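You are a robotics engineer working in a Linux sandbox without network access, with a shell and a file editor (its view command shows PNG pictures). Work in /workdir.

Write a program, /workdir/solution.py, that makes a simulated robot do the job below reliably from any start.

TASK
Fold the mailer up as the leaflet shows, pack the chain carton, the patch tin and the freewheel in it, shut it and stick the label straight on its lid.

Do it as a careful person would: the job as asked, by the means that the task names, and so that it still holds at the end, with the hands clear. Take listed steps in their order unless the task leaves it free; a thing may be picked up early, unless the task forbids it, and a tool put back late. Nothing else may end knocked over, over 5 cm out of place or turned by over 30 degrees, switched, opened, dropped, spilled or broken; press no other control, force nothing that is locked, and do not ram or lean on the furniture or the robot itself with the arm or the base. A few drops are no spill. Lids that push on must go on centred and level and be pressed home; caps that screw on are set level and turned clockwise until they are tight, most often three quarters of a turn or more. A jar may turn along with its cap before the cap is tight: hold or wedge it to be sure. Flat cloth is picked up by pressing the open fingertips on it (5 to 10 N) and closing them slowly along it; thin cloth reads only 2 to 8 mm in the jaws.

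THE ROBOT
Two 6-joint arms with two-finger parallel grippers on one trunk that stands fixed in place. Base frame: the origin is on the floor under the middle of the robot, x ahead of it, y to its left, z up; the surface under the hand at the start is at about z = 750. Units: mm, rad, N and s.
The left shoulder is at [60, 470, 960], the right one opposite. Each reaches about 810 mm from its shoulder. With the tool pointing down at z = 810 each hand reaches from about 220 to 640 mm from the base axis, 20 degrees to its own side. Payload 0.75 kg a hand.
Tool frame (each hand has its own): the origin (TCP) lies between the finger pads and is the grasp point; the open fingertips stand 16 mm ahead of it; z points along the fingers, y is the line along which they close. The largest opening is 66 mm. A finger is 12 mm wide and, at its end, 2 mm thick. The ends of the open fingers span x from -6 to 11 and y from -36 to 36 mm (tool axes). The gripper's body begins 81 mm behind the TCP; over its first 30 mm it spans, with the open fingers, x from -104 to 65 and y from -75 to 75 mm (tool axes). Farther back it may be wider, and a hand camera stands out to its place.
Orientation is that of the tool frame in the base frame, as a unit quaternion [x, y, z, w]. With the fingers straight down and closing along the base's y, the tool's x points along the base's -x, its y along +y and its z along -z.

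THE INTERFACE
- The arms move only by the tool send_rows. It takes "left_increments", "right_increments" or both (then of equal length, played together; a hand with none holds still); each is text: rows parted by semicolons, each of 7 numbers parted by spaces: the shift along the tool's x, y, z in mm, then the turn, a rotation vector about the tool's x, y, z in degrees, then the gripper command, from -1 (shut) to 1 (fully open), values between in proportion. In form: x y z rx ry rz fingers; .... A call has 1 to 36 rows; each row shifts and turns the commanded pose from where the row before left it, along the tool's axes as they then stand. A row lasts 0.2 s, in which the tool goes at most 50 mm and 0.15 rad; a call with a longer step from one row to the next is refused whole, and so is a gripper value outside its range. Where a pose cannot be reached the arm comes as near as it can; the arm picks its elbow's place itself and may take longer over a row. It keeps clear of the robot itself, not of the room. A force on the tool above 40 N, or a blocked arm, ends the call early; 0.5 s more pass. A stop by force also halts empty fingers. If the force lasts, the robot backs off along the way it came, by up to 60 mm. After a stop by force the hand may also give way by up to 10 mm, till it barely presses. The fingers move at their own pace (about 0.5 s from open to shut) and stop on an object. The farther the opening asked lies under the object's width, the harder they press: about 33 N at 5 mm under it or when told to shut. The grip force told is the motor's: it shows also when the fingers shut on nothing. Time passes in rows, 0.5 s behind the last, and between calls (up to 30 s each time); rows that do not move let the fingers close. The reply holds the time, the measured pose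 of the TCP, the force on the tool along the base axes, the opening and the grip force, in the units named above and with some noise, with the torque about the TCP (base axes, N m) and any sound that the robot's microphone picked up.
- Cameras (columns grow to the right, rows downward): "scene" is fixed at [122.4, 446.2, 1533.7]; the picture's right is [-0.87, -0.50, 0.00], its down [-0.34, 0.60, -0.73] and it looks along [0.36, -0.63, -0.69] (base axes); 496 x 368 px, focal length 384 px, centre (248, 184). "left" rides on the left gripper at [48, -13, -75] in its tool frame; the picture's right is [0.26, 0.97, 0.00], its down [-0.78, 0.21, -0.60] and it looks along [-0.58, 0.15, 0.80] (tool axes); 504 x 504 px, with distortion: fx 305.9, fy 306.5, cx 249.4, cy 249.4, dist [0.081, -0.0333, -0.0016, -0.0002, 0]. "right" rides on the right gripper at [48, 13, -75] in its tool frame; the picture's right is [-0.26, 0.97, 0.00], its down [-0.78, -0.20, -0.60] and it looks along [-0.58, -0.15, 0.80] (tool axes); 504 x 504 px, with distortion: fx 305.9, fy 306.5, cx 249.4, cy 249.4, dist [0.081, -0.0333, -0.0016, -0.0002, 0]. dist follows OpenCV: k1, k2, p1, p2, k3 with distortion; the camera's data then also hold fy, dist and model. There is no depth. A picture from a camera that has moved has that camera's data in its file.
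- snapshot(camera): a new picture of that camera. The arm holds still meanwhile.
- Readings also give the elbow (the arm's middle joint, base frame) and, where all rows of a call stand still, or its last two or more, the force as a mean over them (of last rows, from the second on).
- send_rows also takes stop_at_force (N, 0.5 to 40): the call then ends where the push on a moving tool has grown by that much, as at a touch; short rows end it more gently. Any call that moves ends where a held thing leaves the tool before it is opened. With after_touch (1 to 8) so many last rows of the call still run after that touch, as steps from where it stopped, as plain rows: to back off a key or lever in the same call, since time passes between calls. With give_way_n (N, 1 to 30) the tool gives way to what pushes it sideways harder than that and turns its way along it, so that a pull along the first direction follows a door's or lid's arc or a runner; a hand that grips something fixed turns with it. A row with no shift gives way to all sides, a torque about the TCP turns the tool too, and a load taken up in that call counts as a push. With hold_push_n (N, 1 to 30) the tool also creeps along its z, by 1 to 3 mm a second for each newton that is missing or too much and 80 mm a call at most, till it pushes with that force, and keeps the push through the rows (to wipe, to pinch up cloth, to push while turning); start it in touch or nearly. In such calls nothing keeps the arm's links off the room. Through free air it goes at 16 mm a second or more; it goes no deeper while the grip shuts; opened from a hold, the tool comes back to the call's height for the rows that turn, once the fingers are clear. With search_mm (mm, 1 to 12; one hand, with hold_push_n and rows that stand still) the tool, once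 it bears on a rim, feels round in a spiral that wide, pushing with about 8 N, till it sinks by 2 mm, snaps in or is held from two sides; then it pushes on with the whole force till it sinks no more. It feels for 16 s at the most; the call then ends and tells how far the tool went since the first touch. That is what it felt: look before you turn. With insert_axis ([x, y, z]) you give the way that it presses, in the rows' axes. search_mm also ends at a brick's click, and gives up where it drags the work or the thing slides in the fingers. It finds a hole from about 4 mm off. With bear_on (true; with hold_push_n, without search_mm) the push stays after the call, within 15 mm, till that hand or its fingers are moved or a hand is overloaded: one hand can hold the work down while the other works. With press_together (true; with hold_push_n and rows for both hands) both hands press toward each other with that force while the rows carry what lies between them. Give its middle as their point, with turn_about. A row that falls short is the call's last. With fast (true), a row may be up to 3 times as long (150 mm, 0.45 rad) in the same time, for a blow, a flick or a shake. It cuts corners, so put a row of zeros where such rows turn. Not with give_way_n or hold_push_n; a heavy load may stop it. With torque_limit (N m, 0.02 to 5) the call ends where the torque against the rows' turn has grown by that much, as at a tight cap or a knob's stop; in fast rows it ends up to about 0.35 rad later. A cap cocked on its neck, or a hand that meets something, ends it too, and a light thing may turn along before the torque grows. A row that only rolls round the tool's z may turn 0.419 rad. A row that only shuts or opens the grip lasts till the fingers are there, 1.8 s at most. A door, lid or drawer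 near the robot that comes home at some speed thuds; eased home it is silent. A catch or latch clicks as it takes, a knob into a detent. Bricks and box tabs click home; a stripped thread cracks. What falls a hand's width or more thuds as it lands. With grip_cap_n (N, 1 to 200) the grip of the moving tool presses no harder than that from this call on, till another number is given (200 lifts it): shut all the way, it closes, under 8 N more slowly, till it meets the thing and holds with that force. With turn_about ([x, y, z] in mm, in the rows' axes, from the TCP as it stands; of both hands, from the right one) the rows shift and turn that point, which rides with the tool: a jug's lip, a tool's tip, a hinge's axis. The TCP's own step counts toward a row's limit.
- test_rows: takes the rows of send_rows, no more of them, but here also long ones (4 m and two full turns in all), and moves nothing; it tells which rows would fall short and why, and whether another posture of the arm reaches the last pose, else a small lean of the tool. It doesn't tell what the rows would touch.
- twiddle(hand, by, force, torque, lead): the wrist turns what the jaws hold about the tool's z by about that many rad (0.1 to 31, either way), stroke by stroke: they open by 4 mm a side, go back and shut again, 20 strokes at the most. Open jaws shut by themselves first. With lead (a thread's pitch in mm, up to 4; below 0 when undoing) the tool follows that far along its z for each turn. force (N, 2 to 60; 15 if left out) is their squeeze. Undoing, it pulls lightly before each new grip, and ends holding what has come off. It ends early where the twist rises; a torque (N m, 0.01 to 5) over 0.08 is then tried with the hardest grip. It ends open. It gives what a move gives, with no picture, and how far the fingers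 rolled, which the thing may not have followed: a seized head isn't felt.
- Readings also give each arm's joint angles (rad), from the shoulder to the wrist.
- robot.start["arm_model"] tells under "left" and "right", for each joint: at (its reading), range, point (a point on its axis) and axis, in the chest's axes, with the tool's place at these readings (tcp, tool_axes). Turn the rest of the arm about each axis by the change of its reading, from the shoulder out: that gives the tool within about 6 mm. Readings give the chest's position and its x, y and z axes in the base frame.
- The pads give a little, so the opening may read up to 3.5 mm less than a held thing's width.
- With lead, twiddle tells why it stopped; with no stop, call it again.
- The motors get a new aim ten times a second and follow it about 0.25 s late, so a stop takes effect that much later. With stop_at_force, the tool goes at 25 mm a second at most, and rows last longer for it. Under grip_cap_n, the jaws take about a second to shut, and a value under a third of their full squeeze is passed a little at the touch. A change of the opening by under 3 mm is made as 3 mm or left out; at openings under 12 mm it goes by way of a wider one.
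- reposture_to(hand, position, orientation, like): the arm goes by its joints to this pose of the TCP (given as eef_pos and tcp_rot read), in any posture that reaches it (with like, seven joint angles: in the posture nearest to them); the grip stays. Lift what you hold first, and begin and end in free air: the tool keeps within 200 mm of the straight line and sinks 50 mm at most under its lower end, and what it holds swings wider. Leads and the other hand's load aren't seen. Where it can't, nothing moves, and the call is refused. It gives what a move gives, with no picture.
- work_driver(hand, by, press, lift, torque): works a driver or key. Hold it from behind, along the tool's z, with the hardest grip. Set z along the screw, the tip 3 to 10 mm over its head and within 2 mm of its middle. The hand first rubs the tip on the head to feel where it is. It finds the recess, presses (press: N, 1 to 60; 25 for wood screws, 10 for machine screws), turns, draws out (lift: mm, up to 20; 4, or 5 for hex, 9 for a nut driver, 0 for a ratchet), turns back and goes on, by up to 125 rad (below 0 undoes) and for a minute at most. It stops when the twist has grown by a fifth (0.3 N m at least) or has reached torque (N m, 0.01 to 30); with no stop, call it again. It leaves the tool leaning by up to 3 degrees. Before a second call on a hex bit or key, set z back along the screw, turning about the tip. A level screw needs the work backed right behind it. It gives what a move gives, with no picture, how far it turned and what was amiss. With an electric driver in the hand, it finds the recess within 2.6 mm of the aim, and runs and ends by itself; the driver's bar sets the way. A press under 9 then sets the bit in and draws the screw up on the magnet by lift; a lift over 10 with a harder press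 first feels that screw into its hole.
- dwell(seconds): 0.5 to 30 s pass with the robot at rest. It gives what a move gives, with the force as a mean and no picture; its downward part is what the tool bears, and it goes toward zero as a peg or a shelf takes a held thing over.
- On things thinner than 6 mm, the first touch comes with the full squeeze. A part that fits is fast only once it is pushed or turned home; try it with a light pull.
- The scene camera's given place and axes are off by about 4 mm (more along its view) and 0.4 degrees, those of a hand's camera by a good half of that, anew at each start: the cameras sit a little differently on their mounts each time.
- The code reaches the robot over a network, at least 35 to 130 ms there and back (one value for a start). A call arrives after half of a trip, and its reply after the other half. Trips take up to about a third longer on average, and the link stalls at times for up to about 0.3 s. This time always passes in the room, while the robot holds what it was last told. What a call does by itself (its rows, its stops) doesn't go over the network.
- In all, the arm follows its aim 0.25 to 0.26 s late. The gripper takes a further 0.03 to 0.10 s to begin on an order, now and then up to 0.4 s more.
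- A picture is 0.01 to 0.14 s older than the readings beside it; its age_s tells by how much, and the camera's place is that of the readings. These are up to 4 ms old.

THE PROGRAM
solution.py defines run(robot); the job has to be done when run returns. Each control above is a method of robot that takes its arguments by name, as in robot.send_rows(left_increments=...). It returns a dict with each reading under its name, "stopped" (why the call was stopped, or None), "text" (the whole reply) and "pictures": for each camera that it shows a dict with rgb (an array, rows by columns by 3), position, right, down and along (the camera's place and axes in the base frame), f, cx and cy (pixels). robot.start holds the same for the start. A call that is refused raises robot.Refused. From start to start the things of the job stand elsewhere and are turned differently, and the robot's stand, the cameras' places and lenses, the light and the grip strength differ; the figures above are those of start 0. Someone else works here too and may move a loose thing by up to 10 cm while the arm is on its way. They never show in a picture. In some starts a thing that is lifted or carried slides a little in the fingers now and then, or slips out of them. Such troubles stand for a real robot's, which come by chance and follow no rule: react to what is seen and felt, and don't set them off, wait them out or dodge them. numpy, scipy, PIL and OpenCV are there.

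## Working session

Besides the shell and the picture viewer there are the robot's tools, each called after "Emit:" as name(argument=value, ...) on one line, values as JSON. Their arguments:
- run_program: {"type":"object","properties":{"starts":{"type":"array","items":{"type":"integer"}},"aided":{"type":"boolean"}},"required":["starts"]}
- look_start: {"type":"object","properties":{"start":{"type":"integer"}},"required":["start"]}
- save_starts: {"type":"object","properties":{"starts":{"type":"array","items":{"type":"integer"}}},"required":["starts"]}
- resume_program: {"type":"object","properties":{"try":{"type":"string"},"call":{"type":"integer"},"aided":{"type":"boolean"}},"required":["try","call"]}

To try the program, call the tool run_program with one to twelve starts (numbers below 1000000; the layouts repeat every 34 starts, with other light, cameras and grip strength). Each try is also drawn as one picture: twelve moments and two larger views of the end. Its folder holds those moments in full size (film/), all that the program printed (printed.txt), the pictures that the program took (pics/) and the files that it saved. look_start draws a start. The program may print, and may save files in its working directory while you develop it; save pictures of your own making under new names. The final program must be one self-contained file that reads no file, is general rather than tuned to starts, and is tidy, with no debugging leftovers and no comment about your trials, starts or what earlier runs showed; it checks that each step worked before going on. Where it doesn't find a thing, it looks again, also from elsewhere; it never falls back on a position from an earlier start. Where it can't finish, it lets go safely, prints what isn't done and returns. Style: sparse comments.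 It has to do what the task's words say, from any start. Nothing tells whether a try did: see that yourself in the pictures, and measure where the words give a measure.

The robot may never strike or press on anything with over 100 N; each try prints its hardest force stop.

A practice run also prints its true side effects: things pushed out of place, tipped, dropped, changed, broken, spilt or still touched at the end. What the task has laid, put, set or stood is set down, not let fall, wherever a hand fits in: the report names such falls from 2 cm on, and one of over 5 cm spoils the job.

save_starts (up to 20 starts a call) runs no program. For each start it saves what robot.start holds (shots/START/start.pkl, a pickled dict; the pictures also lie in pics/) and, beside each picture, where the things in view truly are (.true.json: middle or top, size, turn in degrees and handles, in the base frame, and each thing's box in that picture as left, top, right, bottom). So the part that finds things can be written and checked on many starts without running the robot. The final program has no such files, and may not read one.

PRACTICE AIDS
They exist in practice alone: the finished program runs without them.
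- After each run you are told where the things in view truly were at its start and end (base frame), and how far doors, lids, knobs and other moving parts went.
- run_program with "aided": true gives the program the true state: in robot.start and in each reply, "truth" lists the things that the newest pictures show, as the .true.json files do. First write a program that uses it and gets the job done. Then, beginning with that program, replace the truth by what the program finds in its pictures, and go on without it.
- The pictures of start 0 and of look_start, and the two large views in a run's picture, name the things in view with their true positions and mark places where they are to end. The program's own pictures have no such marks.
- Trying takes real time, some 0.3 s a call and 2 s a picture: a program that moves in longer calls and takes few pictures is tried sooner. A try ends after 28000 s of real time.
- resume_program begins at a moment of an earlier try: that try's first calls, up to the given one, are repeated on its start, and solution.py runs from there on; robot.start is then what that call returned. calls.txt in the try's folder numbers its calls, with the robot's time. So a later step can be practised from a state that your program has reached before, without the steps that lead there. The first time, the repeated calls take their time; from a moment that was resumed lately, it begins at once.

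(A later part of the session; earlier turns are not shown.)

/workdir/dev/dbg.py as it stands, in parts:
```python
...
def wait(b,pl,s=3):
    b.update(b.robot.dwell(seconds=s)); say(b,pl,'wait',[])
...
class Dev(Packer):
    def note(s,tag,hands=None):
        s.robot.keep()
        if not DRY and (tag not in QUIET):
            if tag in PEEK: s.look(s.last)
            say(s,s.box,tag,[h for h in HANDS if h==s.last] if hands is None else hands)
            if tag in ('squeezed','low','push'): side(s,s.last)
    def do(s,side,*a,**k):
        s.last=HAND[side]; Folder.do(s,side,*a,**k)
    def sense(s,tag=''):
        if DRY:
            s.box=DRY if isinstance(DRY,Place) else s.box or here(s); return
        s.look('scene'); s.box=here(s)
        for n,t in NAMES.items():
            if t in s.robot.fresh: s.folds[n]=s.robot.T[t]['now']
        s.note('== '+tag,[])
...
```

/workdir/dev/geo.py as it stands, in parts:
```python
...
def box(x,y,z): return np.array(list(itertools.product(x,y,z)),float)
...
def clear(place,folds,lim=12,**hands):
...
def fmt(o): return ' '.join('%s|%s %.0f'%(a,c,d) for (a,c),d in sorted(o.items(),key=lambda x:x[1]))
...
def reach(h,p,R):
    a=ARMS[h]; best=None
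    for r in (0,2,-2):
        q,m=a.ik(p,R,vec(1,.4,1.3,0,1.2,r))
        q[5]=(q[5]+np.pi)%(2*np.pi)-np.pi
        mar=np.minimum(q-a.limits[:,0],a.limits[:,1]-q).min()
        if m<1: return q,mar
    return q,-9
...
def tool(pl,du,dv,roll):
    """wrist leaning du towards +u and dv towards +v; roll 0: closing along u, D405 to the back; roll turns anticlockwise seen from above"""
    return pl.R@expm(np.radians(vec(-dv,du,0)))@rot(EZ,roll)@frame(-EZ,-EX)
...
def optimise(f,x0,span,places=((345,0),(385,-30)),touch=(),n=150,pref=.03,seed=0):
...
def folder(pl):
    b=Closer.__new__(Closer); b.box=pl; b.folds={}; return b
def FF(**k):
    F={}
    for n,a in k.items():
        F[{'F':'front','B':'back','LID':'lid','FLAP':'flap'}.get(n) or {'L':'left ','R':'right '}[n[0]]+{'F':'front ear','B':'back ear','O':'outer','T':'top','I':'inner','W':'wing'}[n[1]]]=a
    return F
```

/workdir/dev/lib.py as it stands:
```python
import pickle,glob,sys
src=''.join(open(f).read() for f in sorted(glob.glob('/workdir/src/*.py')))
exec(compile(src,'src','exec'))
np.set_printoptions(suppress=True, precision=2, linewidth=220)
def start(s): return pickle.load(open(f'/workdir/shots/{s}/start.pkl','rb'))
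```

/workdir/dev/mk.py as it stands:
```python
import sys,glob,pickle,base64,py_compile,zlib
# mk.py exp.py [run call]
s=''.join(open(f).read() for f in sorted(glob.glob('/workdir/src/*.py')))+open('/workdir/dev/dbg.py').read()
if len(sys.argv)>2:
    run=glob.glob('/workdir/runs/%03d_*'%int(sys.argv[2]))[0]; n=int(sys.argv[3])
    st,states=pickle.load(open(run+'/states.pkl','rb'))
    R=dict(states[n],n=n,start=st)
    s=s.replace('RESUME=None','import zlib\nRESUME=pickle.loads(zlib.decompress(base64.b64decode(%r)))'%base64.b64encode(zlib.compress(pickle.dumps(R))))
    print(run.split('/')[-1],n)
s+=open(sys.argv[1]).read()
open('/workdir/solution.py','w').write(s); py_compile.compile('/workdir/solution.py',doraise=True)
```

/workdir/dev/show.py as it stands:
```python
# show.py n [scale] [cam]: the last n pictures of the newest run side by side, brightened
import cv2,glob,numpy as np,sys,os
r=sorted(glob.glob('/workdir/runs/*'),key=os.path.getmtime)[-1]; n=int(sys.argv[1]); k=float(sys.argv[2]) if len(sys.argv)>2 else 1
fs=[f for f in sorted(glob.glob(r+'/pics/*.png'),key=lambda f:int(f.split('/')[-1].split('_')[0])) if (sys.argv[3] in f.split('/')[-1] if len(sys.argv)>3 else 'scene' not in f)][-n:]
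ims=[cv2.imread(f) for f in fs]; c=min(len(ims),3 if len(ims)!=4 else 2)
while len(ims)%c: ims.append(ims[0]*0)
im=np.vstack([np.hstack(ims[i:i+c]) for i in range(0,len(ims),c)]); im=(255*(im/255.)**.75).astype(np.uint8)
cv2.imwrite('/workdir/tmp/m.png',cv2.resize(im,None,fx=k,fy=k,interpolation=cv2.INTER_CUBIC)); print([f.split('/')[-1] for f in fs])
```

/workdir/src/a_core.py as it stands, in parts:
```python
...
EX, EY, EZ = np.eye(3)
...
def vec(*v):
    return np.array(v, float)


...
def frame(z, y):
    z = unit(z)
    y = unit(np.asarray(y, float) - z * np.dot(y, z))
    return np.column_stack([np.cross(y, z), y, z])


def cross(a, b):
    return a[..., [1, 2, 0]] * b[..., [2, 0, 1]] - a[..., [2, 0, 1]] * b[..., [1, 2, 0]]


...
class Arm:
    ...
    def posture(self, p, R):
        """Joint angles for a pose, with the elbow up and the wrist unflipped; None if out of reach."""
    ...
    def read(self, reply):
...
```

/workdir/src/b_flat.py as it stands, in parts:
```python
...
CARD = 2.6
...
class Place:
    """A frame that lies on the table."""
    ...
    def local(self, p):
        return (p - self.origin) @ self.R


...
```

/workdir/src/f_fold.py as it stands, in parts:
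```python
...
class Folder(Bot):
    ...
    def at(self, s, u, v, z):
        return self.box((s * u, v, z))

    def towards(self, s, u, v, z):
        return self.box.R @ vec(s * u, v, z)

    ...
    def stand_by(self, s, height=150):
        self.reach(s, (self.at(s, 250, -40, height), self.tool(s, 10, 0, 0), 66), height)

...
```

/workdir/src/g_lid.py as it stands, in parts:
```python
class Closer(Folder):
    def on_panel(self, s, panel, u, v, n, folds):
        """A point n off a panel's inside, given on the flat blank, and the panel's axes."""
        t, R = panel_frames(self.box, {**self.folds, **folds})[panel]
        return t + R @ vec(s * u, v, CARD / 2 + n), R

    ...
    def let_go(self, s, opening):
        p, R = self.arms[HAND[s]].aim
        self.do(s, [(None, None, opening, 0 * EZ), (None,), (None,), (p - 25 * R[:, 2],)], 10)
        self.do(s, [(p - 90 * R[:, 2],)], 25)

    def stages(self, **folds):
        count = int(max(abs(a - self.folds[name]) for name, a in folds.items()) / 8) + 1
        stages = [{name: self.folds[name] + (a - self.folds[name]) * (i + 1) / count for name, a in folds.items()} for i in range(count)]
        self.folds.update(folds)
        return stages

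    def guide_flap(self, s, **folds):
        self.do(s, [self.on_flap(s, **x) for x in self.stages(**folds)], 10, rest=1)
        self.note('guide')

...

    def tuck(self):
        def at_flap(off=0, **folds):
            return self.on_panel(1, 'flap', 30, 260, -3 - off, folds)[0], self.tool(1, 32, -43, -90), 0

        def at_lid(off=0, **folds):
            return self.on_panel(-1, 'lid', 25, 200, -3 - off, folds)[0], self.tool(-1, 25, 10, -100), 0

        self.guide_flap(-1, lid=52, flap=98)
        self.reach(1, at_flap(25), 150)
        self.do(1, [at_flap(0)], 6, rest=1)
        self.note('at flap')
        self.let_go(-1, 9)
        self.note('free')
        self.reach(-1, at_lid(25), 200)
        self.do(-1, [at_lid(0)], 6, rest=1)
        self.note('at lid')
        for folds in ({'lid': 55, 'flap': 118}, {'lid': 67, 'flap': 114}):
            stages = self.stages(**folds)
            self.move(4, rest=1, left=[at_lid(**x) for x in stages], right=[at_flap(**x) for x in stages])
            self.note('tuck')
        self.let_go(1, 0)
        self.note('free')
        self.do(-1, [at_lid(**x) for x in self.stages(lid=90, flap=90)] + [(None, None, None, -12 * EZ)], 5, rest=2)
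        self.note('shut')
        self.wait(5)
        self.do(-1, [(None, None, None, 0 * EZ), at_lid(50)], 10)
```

Emit:
resume_program(try="077_start19", call=482, aided=true)

```text
start 19: the program ran to its end; ended at 981 s after 149 calls; force stops 0; side effects: none; picture: runs/079_start19/film.png
truly, at the start (base frame, mm): mailer middle [372.0, -137.0, 751.0], turned -95.0 degrees; chain carton middle [560.0, 206.0, 759.0], turned 68.0 degrees; mailer inside top [376.0, -137.0, 753.0], turned -95.0 degrees; patch tin middle [429.0, 210.0, 758.0], turned 79.0 degrees; freewheel middle [348.0, 291.0, 758.0], turned 173.0 degrees; mailer left inner wall middle [390.0, 56.0, 751.0], turned to 0.0 degrees (shut 90.0, open 0.0); mailer left wall top middle [387.0, 22.0, 751.0], turned to 0.0 degrees (shut 90.0, open 0.0); mailer left outer wall middle [383.0, -13.0, 751.0], turned to -0.0 degrees (shut 90.0, open 0.0); mailer left front ear middle [296.0, -14.0, 751.0], turned to -0.0 degrees (shut 90.0, open 0.0); mailer front wall middle [284.0, -129.0, 751.0], turned to 0.0 degrees (shut 90.0, open 0.0); mailer right front ear middle [275.0, -243.0, 751.0], turned to -0.0 degrees (shut 90.0, open 0.0); mailer left back ear middle [469.0, -31.0, 751.0], turned to 0.0 degrees (shut 90.0, open 0.0); mailer right outer wall middle [360.0, -261.0, 751.0], turned to -0.0 degrees (shut 90.0, open 0.0); mailer back wall middle [460.0, -145.0, 751.0], turned to -0.0 degrees (shut 90.0, open 0.0); mailer right wall top middle [357.0, -296.0, 751.0], turned to 0.0 degrees (shut 90.0, open 0.0); mailer right back ear middle [447.0, -260.0, 751.0], turned to 0.0 degrees (shut 90.0, open 0.0)
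truly, at the end (base frame, mm): mailer middle [387.0, -9.0, 751.0], turned -88.0 degrees; chain carton middle [385.0, 8.0, 779.0], turned 91.0 degrees; label middle [484.0, -493.0, 825.0], turned -111.0 degrees; mailer left wall top middle [384.0, 82.0, 814.0], turned to 93.9 degrees (shut 90.0, open 0.0); mailer left lid wing middle [380.0, 70.0, 818.0], turned to 97.4 degrees (shut 90.0, open 0.0); mailer right wall top middle [390.0, -99.0, 815.0], turned to 86.7 degrees (shut 90.0, open 0.0); mailer right lid wing middle [385.0, -91.0, 817.0], turned to 88.4 degrees (shut 90.0, open 0.0); mailer left outer wall middle [384.0, 85.0, 783.0], turned to 89.6 degrees (shut 90.0, open 0.0); mailer left inner wall middle [384.0, 78.0, 783.0], turned to 85.4 degrees (shut 90.0, open 0.0); mailer right outer wall middle [390.0, -102.0, 783.0], turned to 89.6 degrees (shut 90.0, open 0.0); mailer right inner wall middle [390.0, -95.0, 784.0], turned to 92.6 degrees (shut 90.0, open 0.0); mailer tuck flap middle [317.0, -11.0, 853.0], turned to 44.4 degrees (shut 90.0, open 0.0); mailer lid middle [392.0, -8.0, 838.0], turned to 63.2 degrees (shut 90.0, open 0.0); mailer front wall middle [331.0, -10.0, 783.0], turned to 91.0 degrees (shut 90.0, open 0.0); label feeder middle [522.0, -508.0, 787.0], turned -111.0 degrees
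truly, parts that move: mailer left inner wall turns from 90 (shut) to 0 (open) degrees: 0 at the start, 0 to 85.4 on the way, 85.4 at the end; mailer left wall top turns from 90 (shut) to 0 (open) degrees: 0 at the start, 0 to 94.2 on the way, 93.9 at the end; mailer left outer wall turns from 90 (shut) to 0 (open) degrees: -0 at the start, -0 to 89.6 on the way, 89.6 at the end; mailer left front ear turns from 90 (shut) to 0 (open) degrees: -0 at the start, -0 to 89.5 on the way, 89.5 at the end; mailer front wall turns from 90 (shut) to 0 (open) degrees: 0 at the start, 0 to 91.2 on the way, 91 at the end; mailer right front ear turns from 90 (shut) to 0 (open) degrees: -0 at the start, -0 to 89.5 on the way, 89.5 at the end; mailer left back ear turns from 90 (shut) to 0 (open) degrees: 0 at the start, 0 to 0 on the way, 0 at the end; mailer right outer wall turns from 90 (shut) to 0 (open) degrees: -0 at the start, -0 to 89.6 on the way, 89.6 at the end
. ] 180.0 0 True
542 pinch r [ 68.  124.2 193.8] e[2.  1.1 1.1] F[ 4 -7  4] w2 [363 -13 751 y-90 t0] BW90 FW90 LOW90 L-28 RBE90 RIW92 ROW90 RWT87 
545 guide r [ 67.7  11.2 192.5] e[ 1.7 -1.1  1. ] F[ 0  7 -3] w2 [364 -12 751 y-89 t0] BW90 FW90 L9 RBE90 RIW92 ROW90 RWT87 TF47 
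546 ==  [364 -12 751 y-89 t0] BW90 FW90 L9 RBE90 RIW92 ROW90 RWT87 TF47 
551 wing l [-61.8  41.5 126.5] e[-1.1  1.5 -1.5] F[-6 -6  3] w56 [365 -11 752 y-88 t0] BW91 FW90 LFE90 LIW85 LLW129 LOW90 LWT94 L10 RIW92 TF44 
554 wing l [-44.6  41.9 128.6] e[ 0.4  2.2 -1.3] F[-5 -7  4] w16 [369 -12 752 y-90 t0] BW91 FW90 LFE90 LIW85 LLW162 LOW90 LWT94 L10 RIW92 TF44 
562 ==  [369 -12 752 y-90 t1] BW91 FW90 LFE90 LIW85 LLW98 LOW90 LWT94 L10 RIW92 TF44 
568 pinch l [-64.3   7.6 190.8] e[ 1.7  1.  -1.2] F[-6 -6  2] w2 [370 -11 753 y-90 t1] BW91 FW90 LFE90 LIW85 LLW98 LOW90 LWT94 L10 RIW92 TF44 
573 ==  [370 -11 752 y-90 t0] BW91 FW90 LFE90 LIW85 LLW98 LOW90 LWT94 L11 RIW92 TF41 
578 wing r [ 78.8  33.6 122.7] e[ 1.8  2.9 -2.2] F[ 6 -6  3] w56 [371 -12 752 y-91 t0] FW90 LLW98 LOW90 L12 RIW92 RLW100 TF40 
581 wings in r [78.2 12.4 96.7] e[ 1.2  1.  -0.8] F[1 1 3] w56 [371 -12 752 y-91 t0] FW90 LLW98 LOW90 L38 RIW92 RLW94 ROW90 RWT87 TF76 
586 ==  [371 -12 752 y-91 t0] FW90 LLW98 LOW90 L39 RLW88 ROW90 RWT87 TF76 
589 guide l [-66.  -47.2 100.7] e[-0.   1.4  0.5] F[-5 -5  6] w2 [371 -12 752 y-91 t0] FW90 LLW98 LOW90 LWT94 L54 RIW92 RLW88 ROW90 RWT87 TF94 
596 at flap r [ 28.7 -50.  106.5] e[-1.3 -0.8  1.3] F[ 6 -5  4] w0 [374 -10 751 y-91 t0] FW90 LLW98 LOW90 LWT94 L54 RIW93 RLW88 ROW90 RWT87 TF95 
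601 free l [-156.   -47.6   98.5] e[-0.   1.1 -1.8] F[ 3  5 -7] w8 [381 -10 751 y-91 t0] FW90 LLW98 LOW90 LWT94 L56 RIW93 RLW88 ROW90 TF82 
607 at lid l [-25.2  -4.  117.1] e[-0.2  2.6  1.7] F[ 9 10 -2] w0 [381 -9 751 y-91 t0] FW90 LLW98 LOW90 LWT94 L56 RIW93 RLW88 ROW90 TF82 
610 tuck l [-26.7  -6.3 114.1] e[-1.7  2.8  2. ] F[ 9 10 -1] w0 [385 -8 751 y-89 t0] BW91 FW90 LIW85 LLW98 LOW90 LWT94 L59 TF87 
613 tuck l [-25.2 -15.9 101.7] e[-0.2  1.8  4.1] F[3 4 2] w0 [385 -8 751 y-89 t0] FW90 LLW98 LOW90 LWT94 L70 TF84 
618 free r [  72.3 -105.6  125.6] e[-1.   0.3 -2.6] F[-7  3 -6] w0 [387 -9 751 y-88 t0] BW91 FW90 LLW98 LOW90 LWT94 L69 RIW93 RLW89 ROW90 RWT87 TF56 
621 shut l [-24.5 -22.2  71.7] e[0.5 2.7 5.5] F[ 6  6 17] w0 [387 -9 751 y-88 t0] BW91 FW91 LIW85 LLW98 LOW90 LWT94 L87 RIW93 RLW89 ROW90 RWT87 TF39 
631 ==  [387 -9 751 y-88 t0] BW91 FW91 LIW85 LLW97 LOW90 LWT94 L63 RIW93 RLW88 ROW90 RWT87 TF44
```

```bash
cd /workdir; head -32 runs/079_start19/printed.txt | cut -c1-150; python dev/show.py 9 .7
```

```text
patch tin -1
486 gripped l [-247.1   73.3    1.9] e[ 1.3  0.1 -0.1] F[3 1 7] w39 [367 -1 751 y-89 t0] BW89 FW90 LIW85 LOW90 LWT94 L-30 RIW92 ROW90 RWT87 
492 over l [-30.1   2.1  87.3] e[-2.1 -1.9 -2.3] F[-12  -6  -1] w39 [367 -1 751 y-89 t0] BW89 FW90 LIW85 LOW90 LWT94 L-30 RIW92 ROW90 RWT87 
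495 down l [-25.8   5.1   4.6] e[2.2 1.1 0. ] F[2 1 8] w39 [367 -2 751 y-89 t0] BW89 FW90 LIW85 LOW90 L-30 RFE90 RIW92 ROW90 RWT87 
500 == patch tin [367 -2 751 y-89 t0] FW90 LIW85 LOW90 L-30 RFE90 RIW92 ROW90 RWT87 
   patch tin [-24.5   6.4  11. ] 90.0 0 True
   freewheel [-289.9  -18.2    8. ] 263.0 0 True
   chain carton [-201.4  192.4    9. ] 158.0 0 True
freewheel -1
504 gripped l [-282.   -38.2    4.3] e[ 0.1 -0.5  0.3] F[-3 -3 10] w18 [367 -2 751 y-89 t0] FW90 LIW85 LOW90 L-30 RFE90 RIW92 ROW90 RWT87 
510 over l [19.9  4.6 88.5] e[ 2.9  0.6 -3.1] F[-14  -7  -2] w9 [367 -2 751 y-89 t0] BW89 FW90 LIW85 LOW90 L-30 RFE90 RIW92 ROW90 RWT87 
513 down l [16.9  5.7 15.3] e[-0.1  1.7  8.7] F[-7 -4 12] w9 [367 -2 751 y-89 t0] BW89 FW90 LOW90 L-30 RBE90 RIW92 ROW90 RWT87 
518 == freewheel [367 -2 751 y-89 t0] FW90 LOW90 L-30 RBE90 RIW92 ROW90 RWT87 
   patch tin [-24.5   6.4  11. ] 90.0 0 True
   freewheel [40.4 -0.6 11. ] 147.0 0 True
   chain carton [-201.4  192.4    9. ] 158.0 0 True
chain carton 1
522 gripped l [-201.7  191.     3.8] e[-0.3 -1.4 -0.2] F[1 5 8] w52 [367 -2 751 y-89 t0] BW89 LOW90 L-30 RBE90 RIW92 ROW90 RWT87 
528 over l [-2.  -0.9 90.7] e[-2.   1.1 -0.9] F[-9 -9 -2] w52 [363 -13 751 y-90 t0] BW90 FW90 LOW90 L-27 RBE90 RIW92 ROW90 RWT87 
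531 down l [-0.1 -2.4 23.9] e[-0.1 -0.4  0.3] F[-2  0  3] w52 [363 -13 751 y-90 t0] BW90 FW90 LOW90 L-27 RBE90 RIW92 ROW90 RWT87 
536 == chain carton [363 -13 751 y-90 t0] BW90 FW90 LOW90 L-27 RBE90 RIW92 ROW90 RWT87 
   patch tin [-24.6   7.   11. ] 89.0 0 True
   freewheel [39.4 -0.9 11. ] 145.0 0 True
   chain carton [-12.6  -2.   29. ] 180.0 0 True
542 pinch r [ 68.  124.2 193.8] e[2.  1.1 1.1] F[ 4 -7  4] w2 [363 -13 751 y-90 t0] BW90 FW90 LOW90 L-28 RBE90 RIW92 ROW90 RWT87 
545 guide r [ 67.7  11.2 192.5] e[ 1.7 -1.1  1. ] F[ 0  7 -3] w2 [364 -12 751 y-89 t0] BW90 FW90 L9 RBE90 RIW92 ROW90 RWT87 TF47 
546 ==  [364 -12 751 y-89 t0] BW90 FW90 L9 RBE90 RIW92 ROW90 RWT87 TF47 
551 wing l [-61.8  41.5 126.5] e[-1.1  1.5 -1.5] F[-6 -6  3] w56 [365 -11 752 y-88 t0] BW91 FW90 LFE90 LIW85 LLW129 LOW90 LWT94 L10 RIW92 TF44 
554 wing l [-44.6  41.9 128.6] e[ 0.4  2.2 -1.3] F[-5 -7  4] w16 [369 -12 752 y-90 t0] BW91 FW90 LFE90 LIW85 LLW162 LOW90 LWT94 L10 RIW92 TF44 
562 ==  [369 -12 752 y-90 t1] BW91 FW90 LFE90 LIW85 LLW98 LOW90 LWT94 L10 RIW92 TF44 
568 pinch l [-64.3   7.6 190.8] e[ 1.7  1.  -1.2] F[-6 -6  2] w2 [370 -11 753 y-90 t1] BW91 FW90 LFE90 LIW85 LLW98 LOW90 LWT94 L10 RIW92 TF44 
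573 ==  [370 -11 752 y-90 t0] BW91 FW90 LFE90 LIW85 LLW98 LOW90 LWT94 L11 RIW92 TF41 
['640_right.png', '643_right.png', '651_left.png', '658_right.png', '663_left.png', '672_left.png', '675_left.png', '680_right.png', '683_left.png']
```

View /workdir/tmp/m.png

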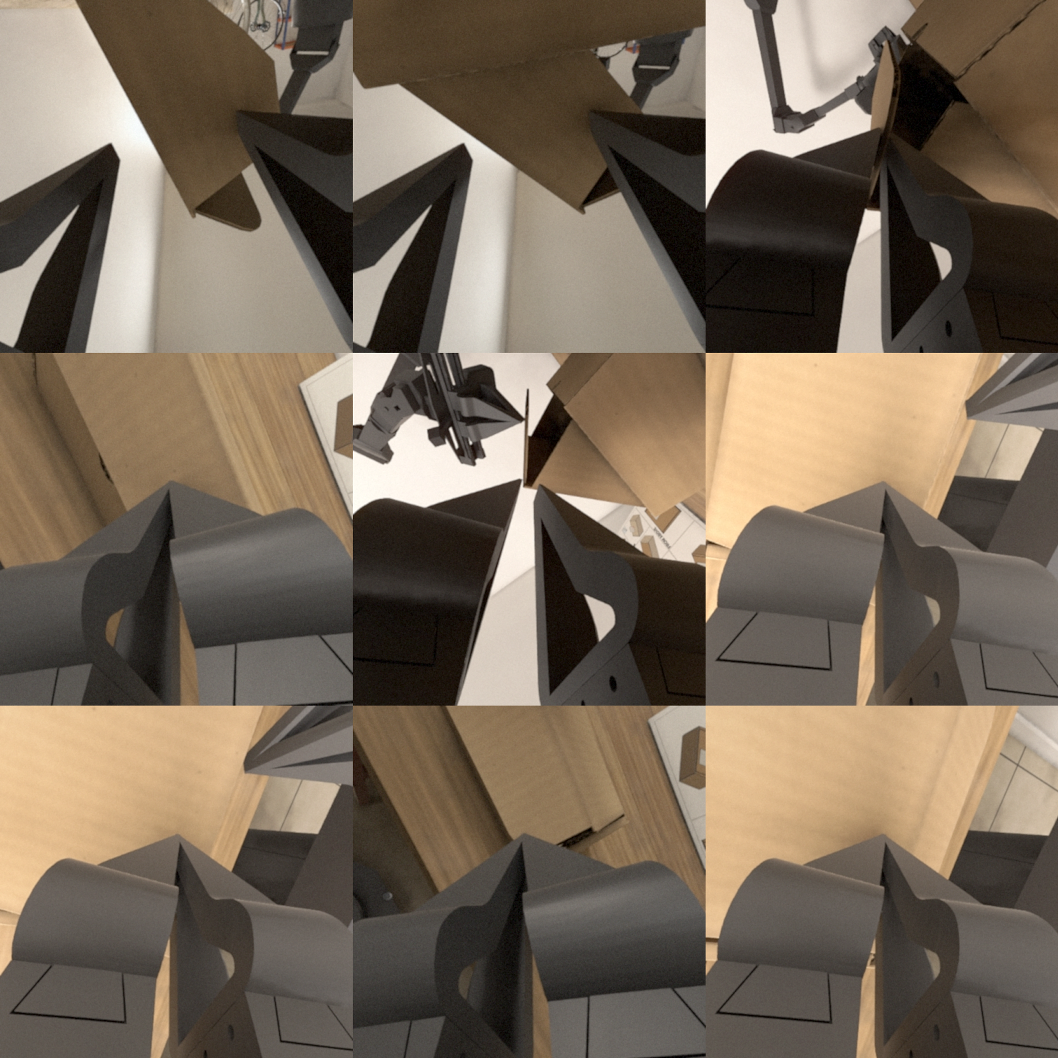

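```bash
cd /workdir; python - <<'E'
p='src/g_lid.py'; s=open(p).read()
s=s[:s.index("    def tuck(self):")]+'''    def astride(self, **folds):
        """One fingertip on the lid and one on the flap, so that closing them bends the flap in."""
        a, b = (self.on_panel(1, panel, 10, v, -CARD / 2, folds)[0] for panel, v in (('lid', 195), ('flap', 263)))
        return (a + b) / 2, frame(np.cross(b - a, self.box.R[:, 0]) * -1, b - a), np.linalg.norm(b - a)

    def on_lid(self, **folds):
        R = self.tool(1, 12, -15, -90)
        return self.on_panel(1, 'lid', 10, 195, -CARD / 2, folds)[0] + R[:, 1] * 30, R, 60

    def tuck(self):
        self.guide_flap(-1, lid=50, flap=98)
        p, R, opening = self.astride(flap=94)
        self.reach(1, (p - 50 * R[:, 2], R, 66), 200)
        self.do(1, [(p,), (None, None, opening)], 8, rest=2)
        self.note('astride')
        self.let_go(-1, 9)
        self.note('free')
        self.do(1, [self.astride(**x) for x in self.stages(lid=52, flap=122)], 3, rest=3)
        self.note('tuck')
        self.do(1, [self.astride(**x) for x in self.stages(lid=66)], 4, rest=1)
        self.note('tuck')
        self.do(1, [self.on_lid()], 5, rest=1)
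        self.note('tuck')
        self.do(1, [self.on_lid(**x) for x in self.stages(lid=90, flap=90)] + [(None, None, None, -12 * EZ)], 5, rest=2)
        self.note('shut')
        self.wait(5)
        self.do(1, [(None, None, None, 0 * EZ), self.on_lid(lid=50)], 10)
'''
open(p,'w').write(s)
E
cat > dev/e42.py <<'E'
PEEK=('astride','free','tuck','shut')
@guarded
def run(b,robot,V):
    print('DRY',b.astride(),b.on_lid())
    b.tuck(); b.stand_by(1); b.stand_by(-1); b.sense(); b.wait(20); b.sense()
E
python dev/mk.py dev/e42.py 79 586 && python dev/dry.py 19 366 -2; python - <<'E'
exec(open('/workdir/dev/geo.py').read())
b=folder(Place(366,0,-np.pi/2)); b.folds=FF(B=90,LID=52,FLAP=110)
for p,R,w in (b.astride(),b.on_lid()): print(b.box.local(p),w,(b.box.R.T@R).T,ARMS['right'].posture(p,R))
E
```

```text
079_start19 586
DRY (array([356.6, -18.2, 879.6]), array([[-0. , -1. , -0.2],
FAILED the right hand cannot reach [384. -19. 850.] [ 1.   0.5  1.6 -0.2  0.7 -3.1]
DRY b.tuck(); b.stand_by(1); b.s | self.reach(1, (p - 50 * R[:, 2], R -> r:f-|flap -0
[ 10.   -21.97 105.83] 41.133319249403 [[ 1.   -0.   -0.  ]
 [-0.   -0.96 -0.29]
 [ 0.    0.29 -0.96]] [ 1.13  0.66  1.24 -0.29  1.13 -0.33]
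[ 10.81  26.71 119.48] 60 [[-0.98 -0.03  0.21]
 [ 0.03  0.97  0.26]
 [-0.21  0.26 -0.94]] [ 0.98  0.58  1.35 -0.13  0.89  2.61]
```

```bash
cd /workdir; sed -i 's/R = self.tool(1, 12, -15, -90)/R = self.tool(1, 0, -8, 90)/; s/frame(np.cross(b - a, self.box.R\[:, 0\]) \* -1, b - a)/frame(np.cross(self.box.R[:, 0], b - a), b - a)/' src/g_lid.py; sed -i '/DRY/d' dev/e42.py; python dev/mk.py dev/e42.py 79 586 && python dev/dry.py 19 366 -2
```

```text
079_start19 586
DRY b.tuck(); b.stand_by(1); b.s | self.reach(1, (p - 50 * R[:, 2], R -> r:f-|flap -0
```

Emit:
resume_program(try="079_start19", call=586, aided=true)

```text
start 19: the program ran to its end; ended at 986 s after 34 calls; force stops 0; side effects: none; picture: runs/080_start19/film.png
truly, at the start (base frame, mm): mailer middle [372.0, -137.0, 751.0], turned -95.0 degrees; chain carton middle [560.0, 206.0, 759.0], turned 68.0 degrees; mailer inside top [376.0, -137.0, 753.0], turned -95.0 degrees; patch tin middle [429.0, 210.0, 758.0], turned 79.0 degrees; freewheel middle [348.0, 291.0, 758.0], turned 173.0 degrees; mailer left inner wall middle [390.0, 56.0, 751.0], turned to 0.0 degrees (shut 90.0, open 0.0); mailer left wall top middle [387.0, 22.0, 751.0], turned to 0.0 degrees (shut 90.0, open 0.0); mailer left outer wall middle [383.0, -13.0, 751.0], turned to -0.0 degrees (shut 90.0, open 0.0); mailer left front ear middle [296.0, -14.0, 751.0], turned to -0.0 degrees (shut 90.0, open 0.0); mailer front wall middle [284.0, -129.0, 751.0], turned to 0.0 degrees (shut 90.0, open 0.0); mailer right front ear middle [275.0, -243.0, 751.0], turned to -0.0 degrees (shut 90.0, open 0.0); mailer left back ear middle [469.0, -31.0, 751.0], turned to 0.0 degrees (shut 90.0, open 0.0); mailer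 right outer wall middle [360.0, -261.0, 751.0], turned to -0.0 degrees (shut 90.0, open 0.0); mailer back wall middle [460.0, -145.0, 751.0], turned to -0.0 degrees (shut 90.0, open 0.0); mailer right wall top middle [357.0, -296.0, 751.0], turned to 0.0 degrees (shut 90.0, open 0.0); mailer right back ear middle [447.0, -260.0, 751.0], turned to 0.0 degrees (shut 90.0, open 0.0)
truly, at the end (base frame, mm): mailer middle [391.0, -10.0, 751.0], turned -91.0 degrees; chain carton middle [391.0, 7.0, 779.0], turned 88.0 degrees; label middle [484.0, -493.0, 825.0], turned -111.0 degrees; mailer left wall top middle [393.0, 80.0, 814.0], turned to 93.9 degrees (shut 90.0, open 0.0); mailer right wall top middle [389.0, -100.0, 815.0], turned to 86.7 degrees (shut 90.0, open 0.0); mailer left lid wing middle [389.0, 69.0, 818.0], turned to 97.5 degrees (shut 90.0, open 0.0); mailer right lid wing middle [384.0, -92.0, 818.0], turned to 88.4 degrees (shut 90.0, open 0.0); mailer left outer wall middle [394.0, 84.0, 783.0], turned to 89.6 degrees (shut 90.0, open 0.0); mailer right outer wall middle [389.0, -103.0, 783.0], turned to 89.6 degrees (shut 90.0, open 0.0); mailer right inner wall middle [389.0, -96.0, 784.0], turned to 92.6 degrees (shut 90.0, open 0.0); mailer tuck flap middle [322.0, -8.0, 853.0], turned to 46.4 degrees (shut 90.0, open 0.0); mailer lid middle [397.0, -10.0, 839.0], turned to 62.6 degrees (shut 90.0, open 0.0); mailer front wall middle [335.0, -8.0, 783.0], turned to 91.0 degrees (shut 90.0, open 0.0); label feeder middle [522.0, -508.0, 787.0], turned -111.0 degrees
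truly, parts that move: mailer left inner wall turns from 90 (shut) to 0 (open) degrees: 0 at the start, 0 to 85.4 on the way, 85.4 at the end; mailer left wall top turns from 90 (shut) to 0 (open) degrees: 0 at the start, 0 to 94.2 on the way, 93.9 at the end; mailer left outer wall turns from 90 (shut) to 0 (open) degrees: -0 at the start, -0 to 89.6 on the way, 89.6 at the end; mailer left front ear turns from 90 (shut) to 0 (open) degrees: -0 at the start, -0 to -0 on the way, -0 at the end; mailer front wall turns from 90 (shut) to 0 (open) degrees: 0 at the start, 0 to 91.2 on the way, 91 at the end; mailer right front ear turns from 90 (shut) to 0 (open) degrees: -0 at the start, -0 to -0 on the way, -0 at the end; mailer left back ear turns from 90 (shut) to 0 (open) degrees: 0 at the start, 0 to 0 on the way, 0 at the end; mailer right outer wall turns from 90 (shut) to 0 (open) degrees: -0 at the start, -0 to 89.6 on the way, 89.6 at the end
588 guide l [-66.2 -46.7 103.9] e[-0.2  0.6  0. ] F[-4 -5  6] w2 [374 -10 751 y-91 t0] BW91 FW90 LIW85 LOW90 LWT94 ROW90 RWT87 TF94 
593 astride r [  9.9 -25.  108.4] e[-0.1  0.9 -1.6] F[-1  1  3] w48 [374 -10 751 y-91 t0] BW91 FW90 LIW85 LOW90 LWT94 L52 TF95 
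598 free l [-156.3  -45.9  101.6] e[-0.3  1.4 -2.3] F[ 3  5 -8] w8 [377 -11 751 y-92 t0] BW91 FW90 LLW98 LOW90 LWT94 L54 RIW93 RLW88 ROW90 RWT87 TF86 
601 tuck r [  7.9 -21.7 104.7] e[-2.1 -1.9  0.6] F[-12   3   0] w36 [391 -10 751 y-91 t0] FW90 LLW98 LOW90 LWT94 L60 RIW93 RLW88 ROW90 RWT87 TF82 
604 tuck r [  8.  -28.1  85.5] e[-2.  -1.   0.9] F[-1 -2  5] w36 [391 -10 751 y-91 t0] FW90 LLW98 LOW90 LWT94 L72 RIW93 RLW89 ROW90 RWT87 TF81 
607 tuck r [  8.9 -38.7  94.3] e[-1.1  4.2  3.2] F[ 9 -4  2] w60 [391 -10 751 y-91 t0] FW90 LLW98 LOW90 LWT94 L67 RIW93 RLW88 ROW90 RWT87 TF55 
610 shut r [ 10.2 -45.8  64.1] e[0.2 3.8 3.7] F[10 -4 16] w60 [391 -10 751 y-91 t0] FW91 LLW98 LOW90 LWT94 L87 RIW93 RLW89 ROW90 RWT87 TF38 
618 ==  [391 -10 751 y-91 t0] FW91 LLW98 LOW90 LWT94 L63 RIW93 RLW88 ROW90 RWT87 TF46 
620 ==  [391 -10 751 y-91 t0] FW91 LLW98 LOW90 LWT94 L63 RIW93 RLW88 ROW90 RWT87 TF46
```

```bash
cd /workdir; python dev/show.py 6 .8
```

```text
['659_right.png', '664_left.png', '667_right.png', '670_right.png', '673_right.png', '676_right.png']
```

View /workdir/tmp/m.png

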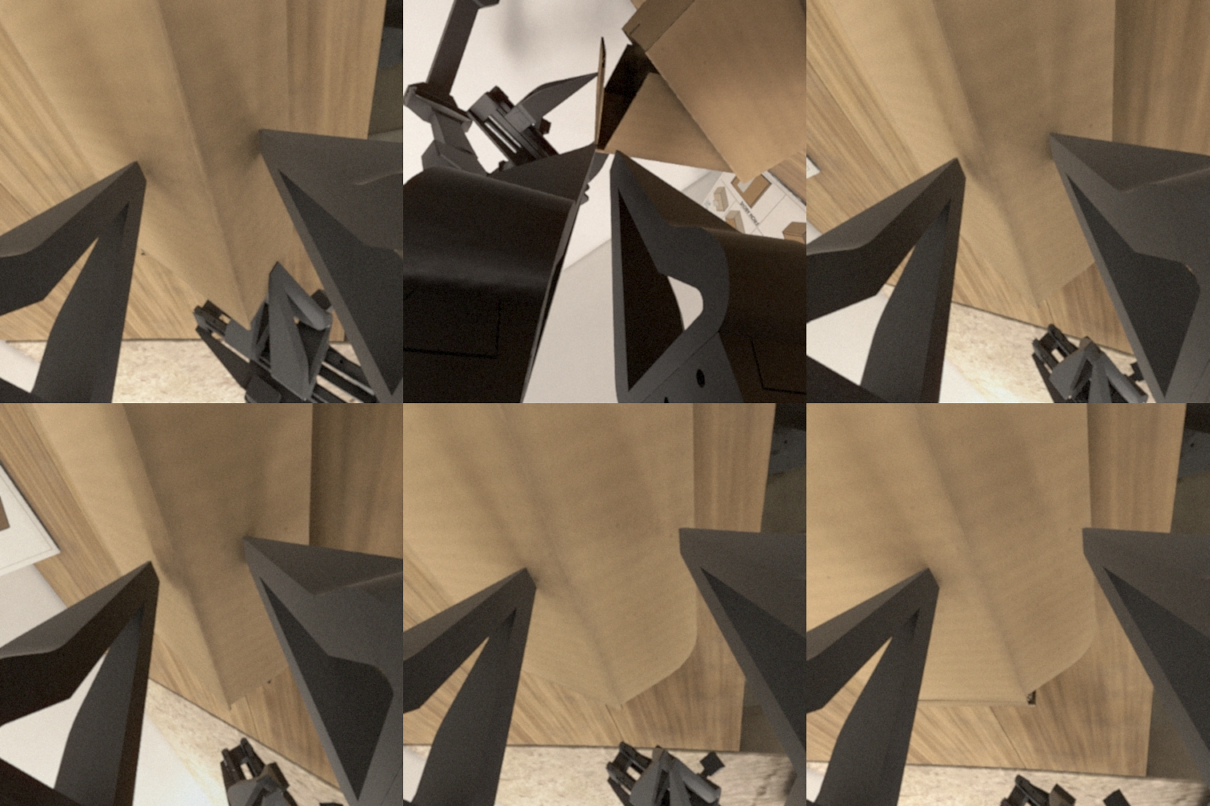

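```bash
cd /workdir; sed -i "s/self.on_panel(1, panel, 10, v, -CARD \/ 2, folds)\[0\] for panel, v in (('lid', 195), ('flap', 263))/self.on_panel(1, panel, -12, v, -CARD \/ 2, folds)[0] for panel, v in (('lid', 195), ('flap', 269))/; s/self.on_panel(1, 'lid', 10, 195/self.on_panel(1, 'lid', -12, 195/" src/g_lid.py; cat > tmp/a.py <<'E'
exec(open('/workdir/dev/geo.py').read())
def reach(h,p,R):
    q=ARMS[h].posture(p,R)
    return (vec(1,.4,1.3,0,1.2,0),-9) if q is None else (q,0)
TR=dict(B=89,F=90,LB=90,LF=90,RF=90,RB=90,RO=90,RT=88,RI=92,LO=90,LT=88,LI=92,LW=89,RW=89)
PL=((352,-8),(378,8))
def f(pl,lo,lb,lr,z):
    b=folder(pl); S=[]
    for i,(lam,psi) in enumerate(((50,90),(52,120),(63,118),(88,90))):
        F=b.folds=FF(**TR,LID=lam,FLAP=psi)
        S.append((F,dict(left=(b.at(-1,14,63,z),b.tool(-1,lo,lb,lr),0),right=b.astride() if i<3 else b.on_lid())))
    return S
for lr in (-90,90,180):
    x=optimise(f,(35,15,lr,45),(15,10,30,8),places=PL,touch=('r:flap','r:lid','l:back','l:lid','r:front'),n=80); pl=Place(365,0,-np.pi/2)
    S=f(pl,*x); print('   ',ARMS['right'].posture(*S[2][1]['right'][:2]),ARMS['left'].posture(*S[2][1]['left'][:2]),[fmt(clear(pl,F,3,**H)) for F,H in S[1:3]])
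E
python tmp/a.py
```

```text
[ 35  18 -90  45] l:f+|left wing 14 l:q1 14 l:rail|r:rail 16 l:rail|r:f- 16 l:rail|lid 17
    [ 1.28  0.72  1.33 -0.76  1.02  0.09] [0.66 0.91 1.13 0.77 1.09 1.87] ['l:f+|back -2 l:f+|lid -2 r:f-|lid -0 r:f+|flap 0', 'l:f+|back -2 l:f+|lid -2 r:f-|lid -0 r:f+|flap 0']
[36 16 94 47] l:rail|r:f- 14 l:f-|left wing 14 l:rail|left wing 15 l:q1 15 l:rail|lid 16
    [ 1.28  0.72  1.33 -0.76  1.02  0.09] [ 0.67  0.9   1.14  0.78  1.06 -1.35] ['l:f-|back -1 l:f-|lid -1 r:f-|lid -0 r:f+|flap 0', 'l:f-|back -1 l:f-|lid -1 r:f-|lid -0 r:f+|flap 0']
[ 36  20 176  43] l:q1 13 l:d405|r:f- 14 l:q5 14 l:f-|left wing 16 l:d405|r:rail 16
    [ 1.28  0.72  1.33 -0.76  1.02  0.09] [ 0.66  0.94  1.09  0.79  1.14 -2.77] ['l:f-|back -4 l:f-|lid -3 l:f+|back -1 l:f+|lid -0 r:f-|lid -0 r:f+|flap 0', 'l:f-|back -4 l:f-|lid -3 l:f+|back -1 l:f+|lid -0 r:f-|lid -0 r:f+|flap 0']
```

```bash
cd /workdir; python - <<'E'
p='src/g_lid.py'; s=open(p).read()
s=s.replace("self.astride(flap=94)","self.astride(flap=92)")
s=s.replace("""        self.note('free')
        self.do(1, [self.astride(**x) for x in self.stages(lid=52, flap=122)], 3, rest=3)
""","""        self.note('free')
        self.reach(-1, (self.at(-1, 130, 90, 50), self.tool(-1, 36, 16, 94), 0), 100)
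        self.do(-1, [(self.at(-1, 12, 90, 47),)], 20)
        self.do(-1, [(self.at(-1, 12, 64, 47), None, None, self.towards(1, 0, -3, 0))], 5, rest=1)
        self.note('free')
        self.do(1, [(*self.astride(**x), self.towards(1, 0, 3, 0)) for x in self.stages(lid=51, flap=120)], 3, rest=3)
""").replace("self.stages(lid=66)","self.stages(lid=63)").replace("self.do(1, [self.on_lid()], 5, rest=1)","self.do(1, [(*self.on_lid(), 0 * EZ)], 5, rest=1)")
s=s.replace("        self.note('shut')\n","        self.note('shut')\n        self.do(-1, [(self.at(-1, 30, 90, 60), None, None, 0 * EZ)], 12)\n")
open(p,'w').write(s)
E
python dev/mk.py dev/e42.py 79 586 && python dev/dry.py 19 366 -2
```

```text
079_start19 586
DRY b.tuck(); b.stand_by(1); b.s | self.reach(1, (p - 50 * R[:, 2], R -> r:f-|lid -8 r:f-|flap -6
```

Emit:
resume_program(try="079_start19", call=586, aided=true)

```text
start 19: the program ran to its end; ended at 994 s after 43 calls; force stops 0; side effects: none; picture: runs/081_start19/film.png
truly, at the start (base frame, mm): mailer middle [372.0, -137.0, 751.0], turned -95.0 degrees; chain carton middle [560.0, 206.0, 759.0], turned 68.0 degrees; mailer inside top [376.0, -137.0, 753.0], turned -95.0 degrees; patch tin middle [429.0, 210.0, 758.0], turned 79.0 degrees; freewheel middle [348.0, 291.0, 758.0], turned 173.0 degrees; mailer left inner wall middle [390.0, 56.0, 751.0], turned to 0.0 degrees (shut 90.0, open 0.0); mailer left wall top middle [387.0, 22.0, 751.0], turned to 0.0 degrees (shut 90.0, open 0.0); mailer left outer wall middle [383.0, -13.0, 751.0], turned to -0.0 degrees (shut 90.0, open 0.0); mailer left front ear middle [296.0, -14.0, 751.0], turned to -0.0 degrees (shut 90.0, open 0.0); mailer front wall middle [284.0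, -129.0, 751.0], turned to 0.0 degrees (shut 90.0, open 0.0); mailer right front ear middle [275.0, -243.0, 751.0], turned to -0.0 degrees (shut 90.0, open 0.0); mailer left back ear middle [469.0, -31.0, 751.0], turned to 0.0 degrees (shut 90.0, open 0.0); mailer right outer wall middle [360.0, -261.0, 751.0], turned to -0.0 degrees (shut 90.0, open 0.0); mailer back wall middle [460.0, -145.0, 751.0], turned to -0.0 degrees (shut 90.0, open 0.0); mailer right wall top middle [357.0, -296.0, 751.0], turned to 0.0 degrees (shut 90.0, open 0.0); mailer right back ear middle [447.0, -260.0, 751.0], turned to 0.0 degrees (shut 90.0, open 0.0)
truly, at the end (base frame, mm): mailer middle [374.0, -10.0, 751.0], turned -91.0 degrees; chain carton middle [375.0, 6.0, 779.0], turned 89.0 degrees; label middle [484.0, -493.0, 825.0], turned -111.0 degrees; mailer right wall top middle [372.0, -101.0, 815.0], turned to 86.8 degrees (shut 90.0, open 0.0); mailer right lid wing middle [368.0, -93.0, 819.0], turned to 88.4 degrees (shut 90.0, open 0.0); mailer left lid wing middle [371.0, 69.0, 819.0], turned to 97.4 degrees (shut 90.0, open 0.0); mailer left outer wall middle [375.0, 83.0, 783.0], turned to 89.6 degrees (shut 90.0, open 0.0); mailer right outer wall middle [372.0, -104.0, 783.0], turned to 89.6 degrees (shut 90.0, open 0.0); mailer tuck flap middle [308.0, -9.0, 848.0], turned to 62.3 degrees (shut 90.0, open 0.0); mailer lid middle [380.0, -11.0, 839.0], turned to 62.3 degrees (shut 90.0, open 0.0); mailer front wall middle [318.0, -9.0, 783.0], turned to 90.9 degrees (shut 90.0, open 0.0); mailer back wall middle [430.0, -11.0, 783.0], turned to 90.9 degrees (shut 90.0, open 0.0); label feeder middle [522.0, -508.0, 787.0], turned -111.0 degrees
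truly, parts that move: mailer left inner wall turns from 90 (shut) to 0 (open) degrees: 0 at the start, 0 to 85.4 on the way, 85.4 at the end; mailer left wall top turns from 90 (shut) to 0 (open) degrees: 0 at the start, 0 to 94 on the way, 94 at the end; mailer left outer wall turns from 90 (shut) to 0 (open) degrees: -0 at the start, -0 to 89.6 on the way, 89.6 at the end; mailer left front ear turns from 90 (shut) to 0 (open) degrees: -0 at the start, -0 to -0 on the way, -0 at the end; mailer front wall turns from 90 (shut) to 0 (open) degrees: 0 at the start, 0 to 91.2 on the way, 90.9 at the end; mailer right front ear turns from 90 (shut) to 0 (open) degrees: -0 at the start, -0 to -0 on the way, -0 at the end; mailer left back ear turns from 90 (shut) to 0 (open) degrees: 0 at the start, 0 to 0 on the way, 0 at the end; mailer right outer wall turns from 90 (shut) to 0 (open) degrees: -0 at the start, -0 to 89.6 on the way, 89.6 at the end
588 guide l [-66.2 -46.7 103.9] e[-0.2  0.6  0. ] F[-4 -5  6] w2 [374 -10 751 y-91 t0] BW91 FW90 LLW98 LOW90 LWT94 L52 RBE90 RIW92 RLW88 ROW90 RWT87 TF94 
593 astride r [-11.2 -27.4 104.6] e[ 0.8  0.8 -3.3] F[ 7 -3  1] w53 [374 -10 751 y-91 t0] BW91 FW90 LLW98 LOW90 LWT94 L52 RBE90 RIW93 RLW88 ROW90 RWT87 TF95 
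598 free l [-156.1  -46.3  101.8] e[-0.  1. -2.] F[ 2  4 -8] w8 [376 -11 751 y-92 t0] FW90 LLW98 LOW90 LWT94 L54 RIW93 RLW88 ROW90 RWT87 TF87 
605 free l [-10.9  66.   47.5] e[1.1 2.  0.5] F[10 16 -4] w0 [375 -10 751 y-92 t0] BW91 FW90 LOW90 L54 TF89 
608 tuck r [-13.3 -20.5 104.8] e[-1.3 -0.4  2.4] F[-10  -1   1] w40 [375 -10 751 y-92 t0] BW91 FW90 LOW90 LWT94 L54 TF116 
611 tuck r [-14.4 -26.   87.4] e[-2.4  0.4  1.6] F[ 0 -5  6] w40 [375 -10 751 y-92 t0] BW91 FW90 LIW85 LLW98 LOW90 LWT94 L62 TF116 
614 tuck r [-12.9 -37.   99.5] e[-0.9  4.2  4.8] F[11 -5  2] w60 [374 -10 751 y-91 t0] BW91 FW90 LOW90 L58 TF73 
617 shut r [-13.  -46.7  63.9] e[-1.   2.9  3.5] F[ 8 -4 15] w61 [374 -10 751 y-91 t0] BW91 FW91 LIW85 LOW90 LWT94 L86 TF48 
627 ==  [374 -10 751 y-91 t0] BW91 FW91 LIW85 LLW97 LOW90 LWT94 L62 TF62 
629 ==  [374 -10 751 y-91 t0] BW91 FW91 LIW85 LLW97 LOW90 LWT94 L62 TF62
```

```bash
cd /workdir; python - <<'E'
p='src/g_lid.py'; s=open(p).read()
s=s.replace("self.stages(lid=63)","self.stages(lid=68)").replace("('flap', 269)","('flap', 266)")
s=s.replace("self.do(1, [(*self.on_lid(), 0 * EZ)], 5, rest=1)","self.folds['lid'] = 78\n        self.do(1, [(*self.on_lid(), -3 * EZ)], 4, rest=1)")
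open(p,'w').write(s)
E
python dev/mk.py dev/e42.py 79 586
```

```text
079_start19 586
```

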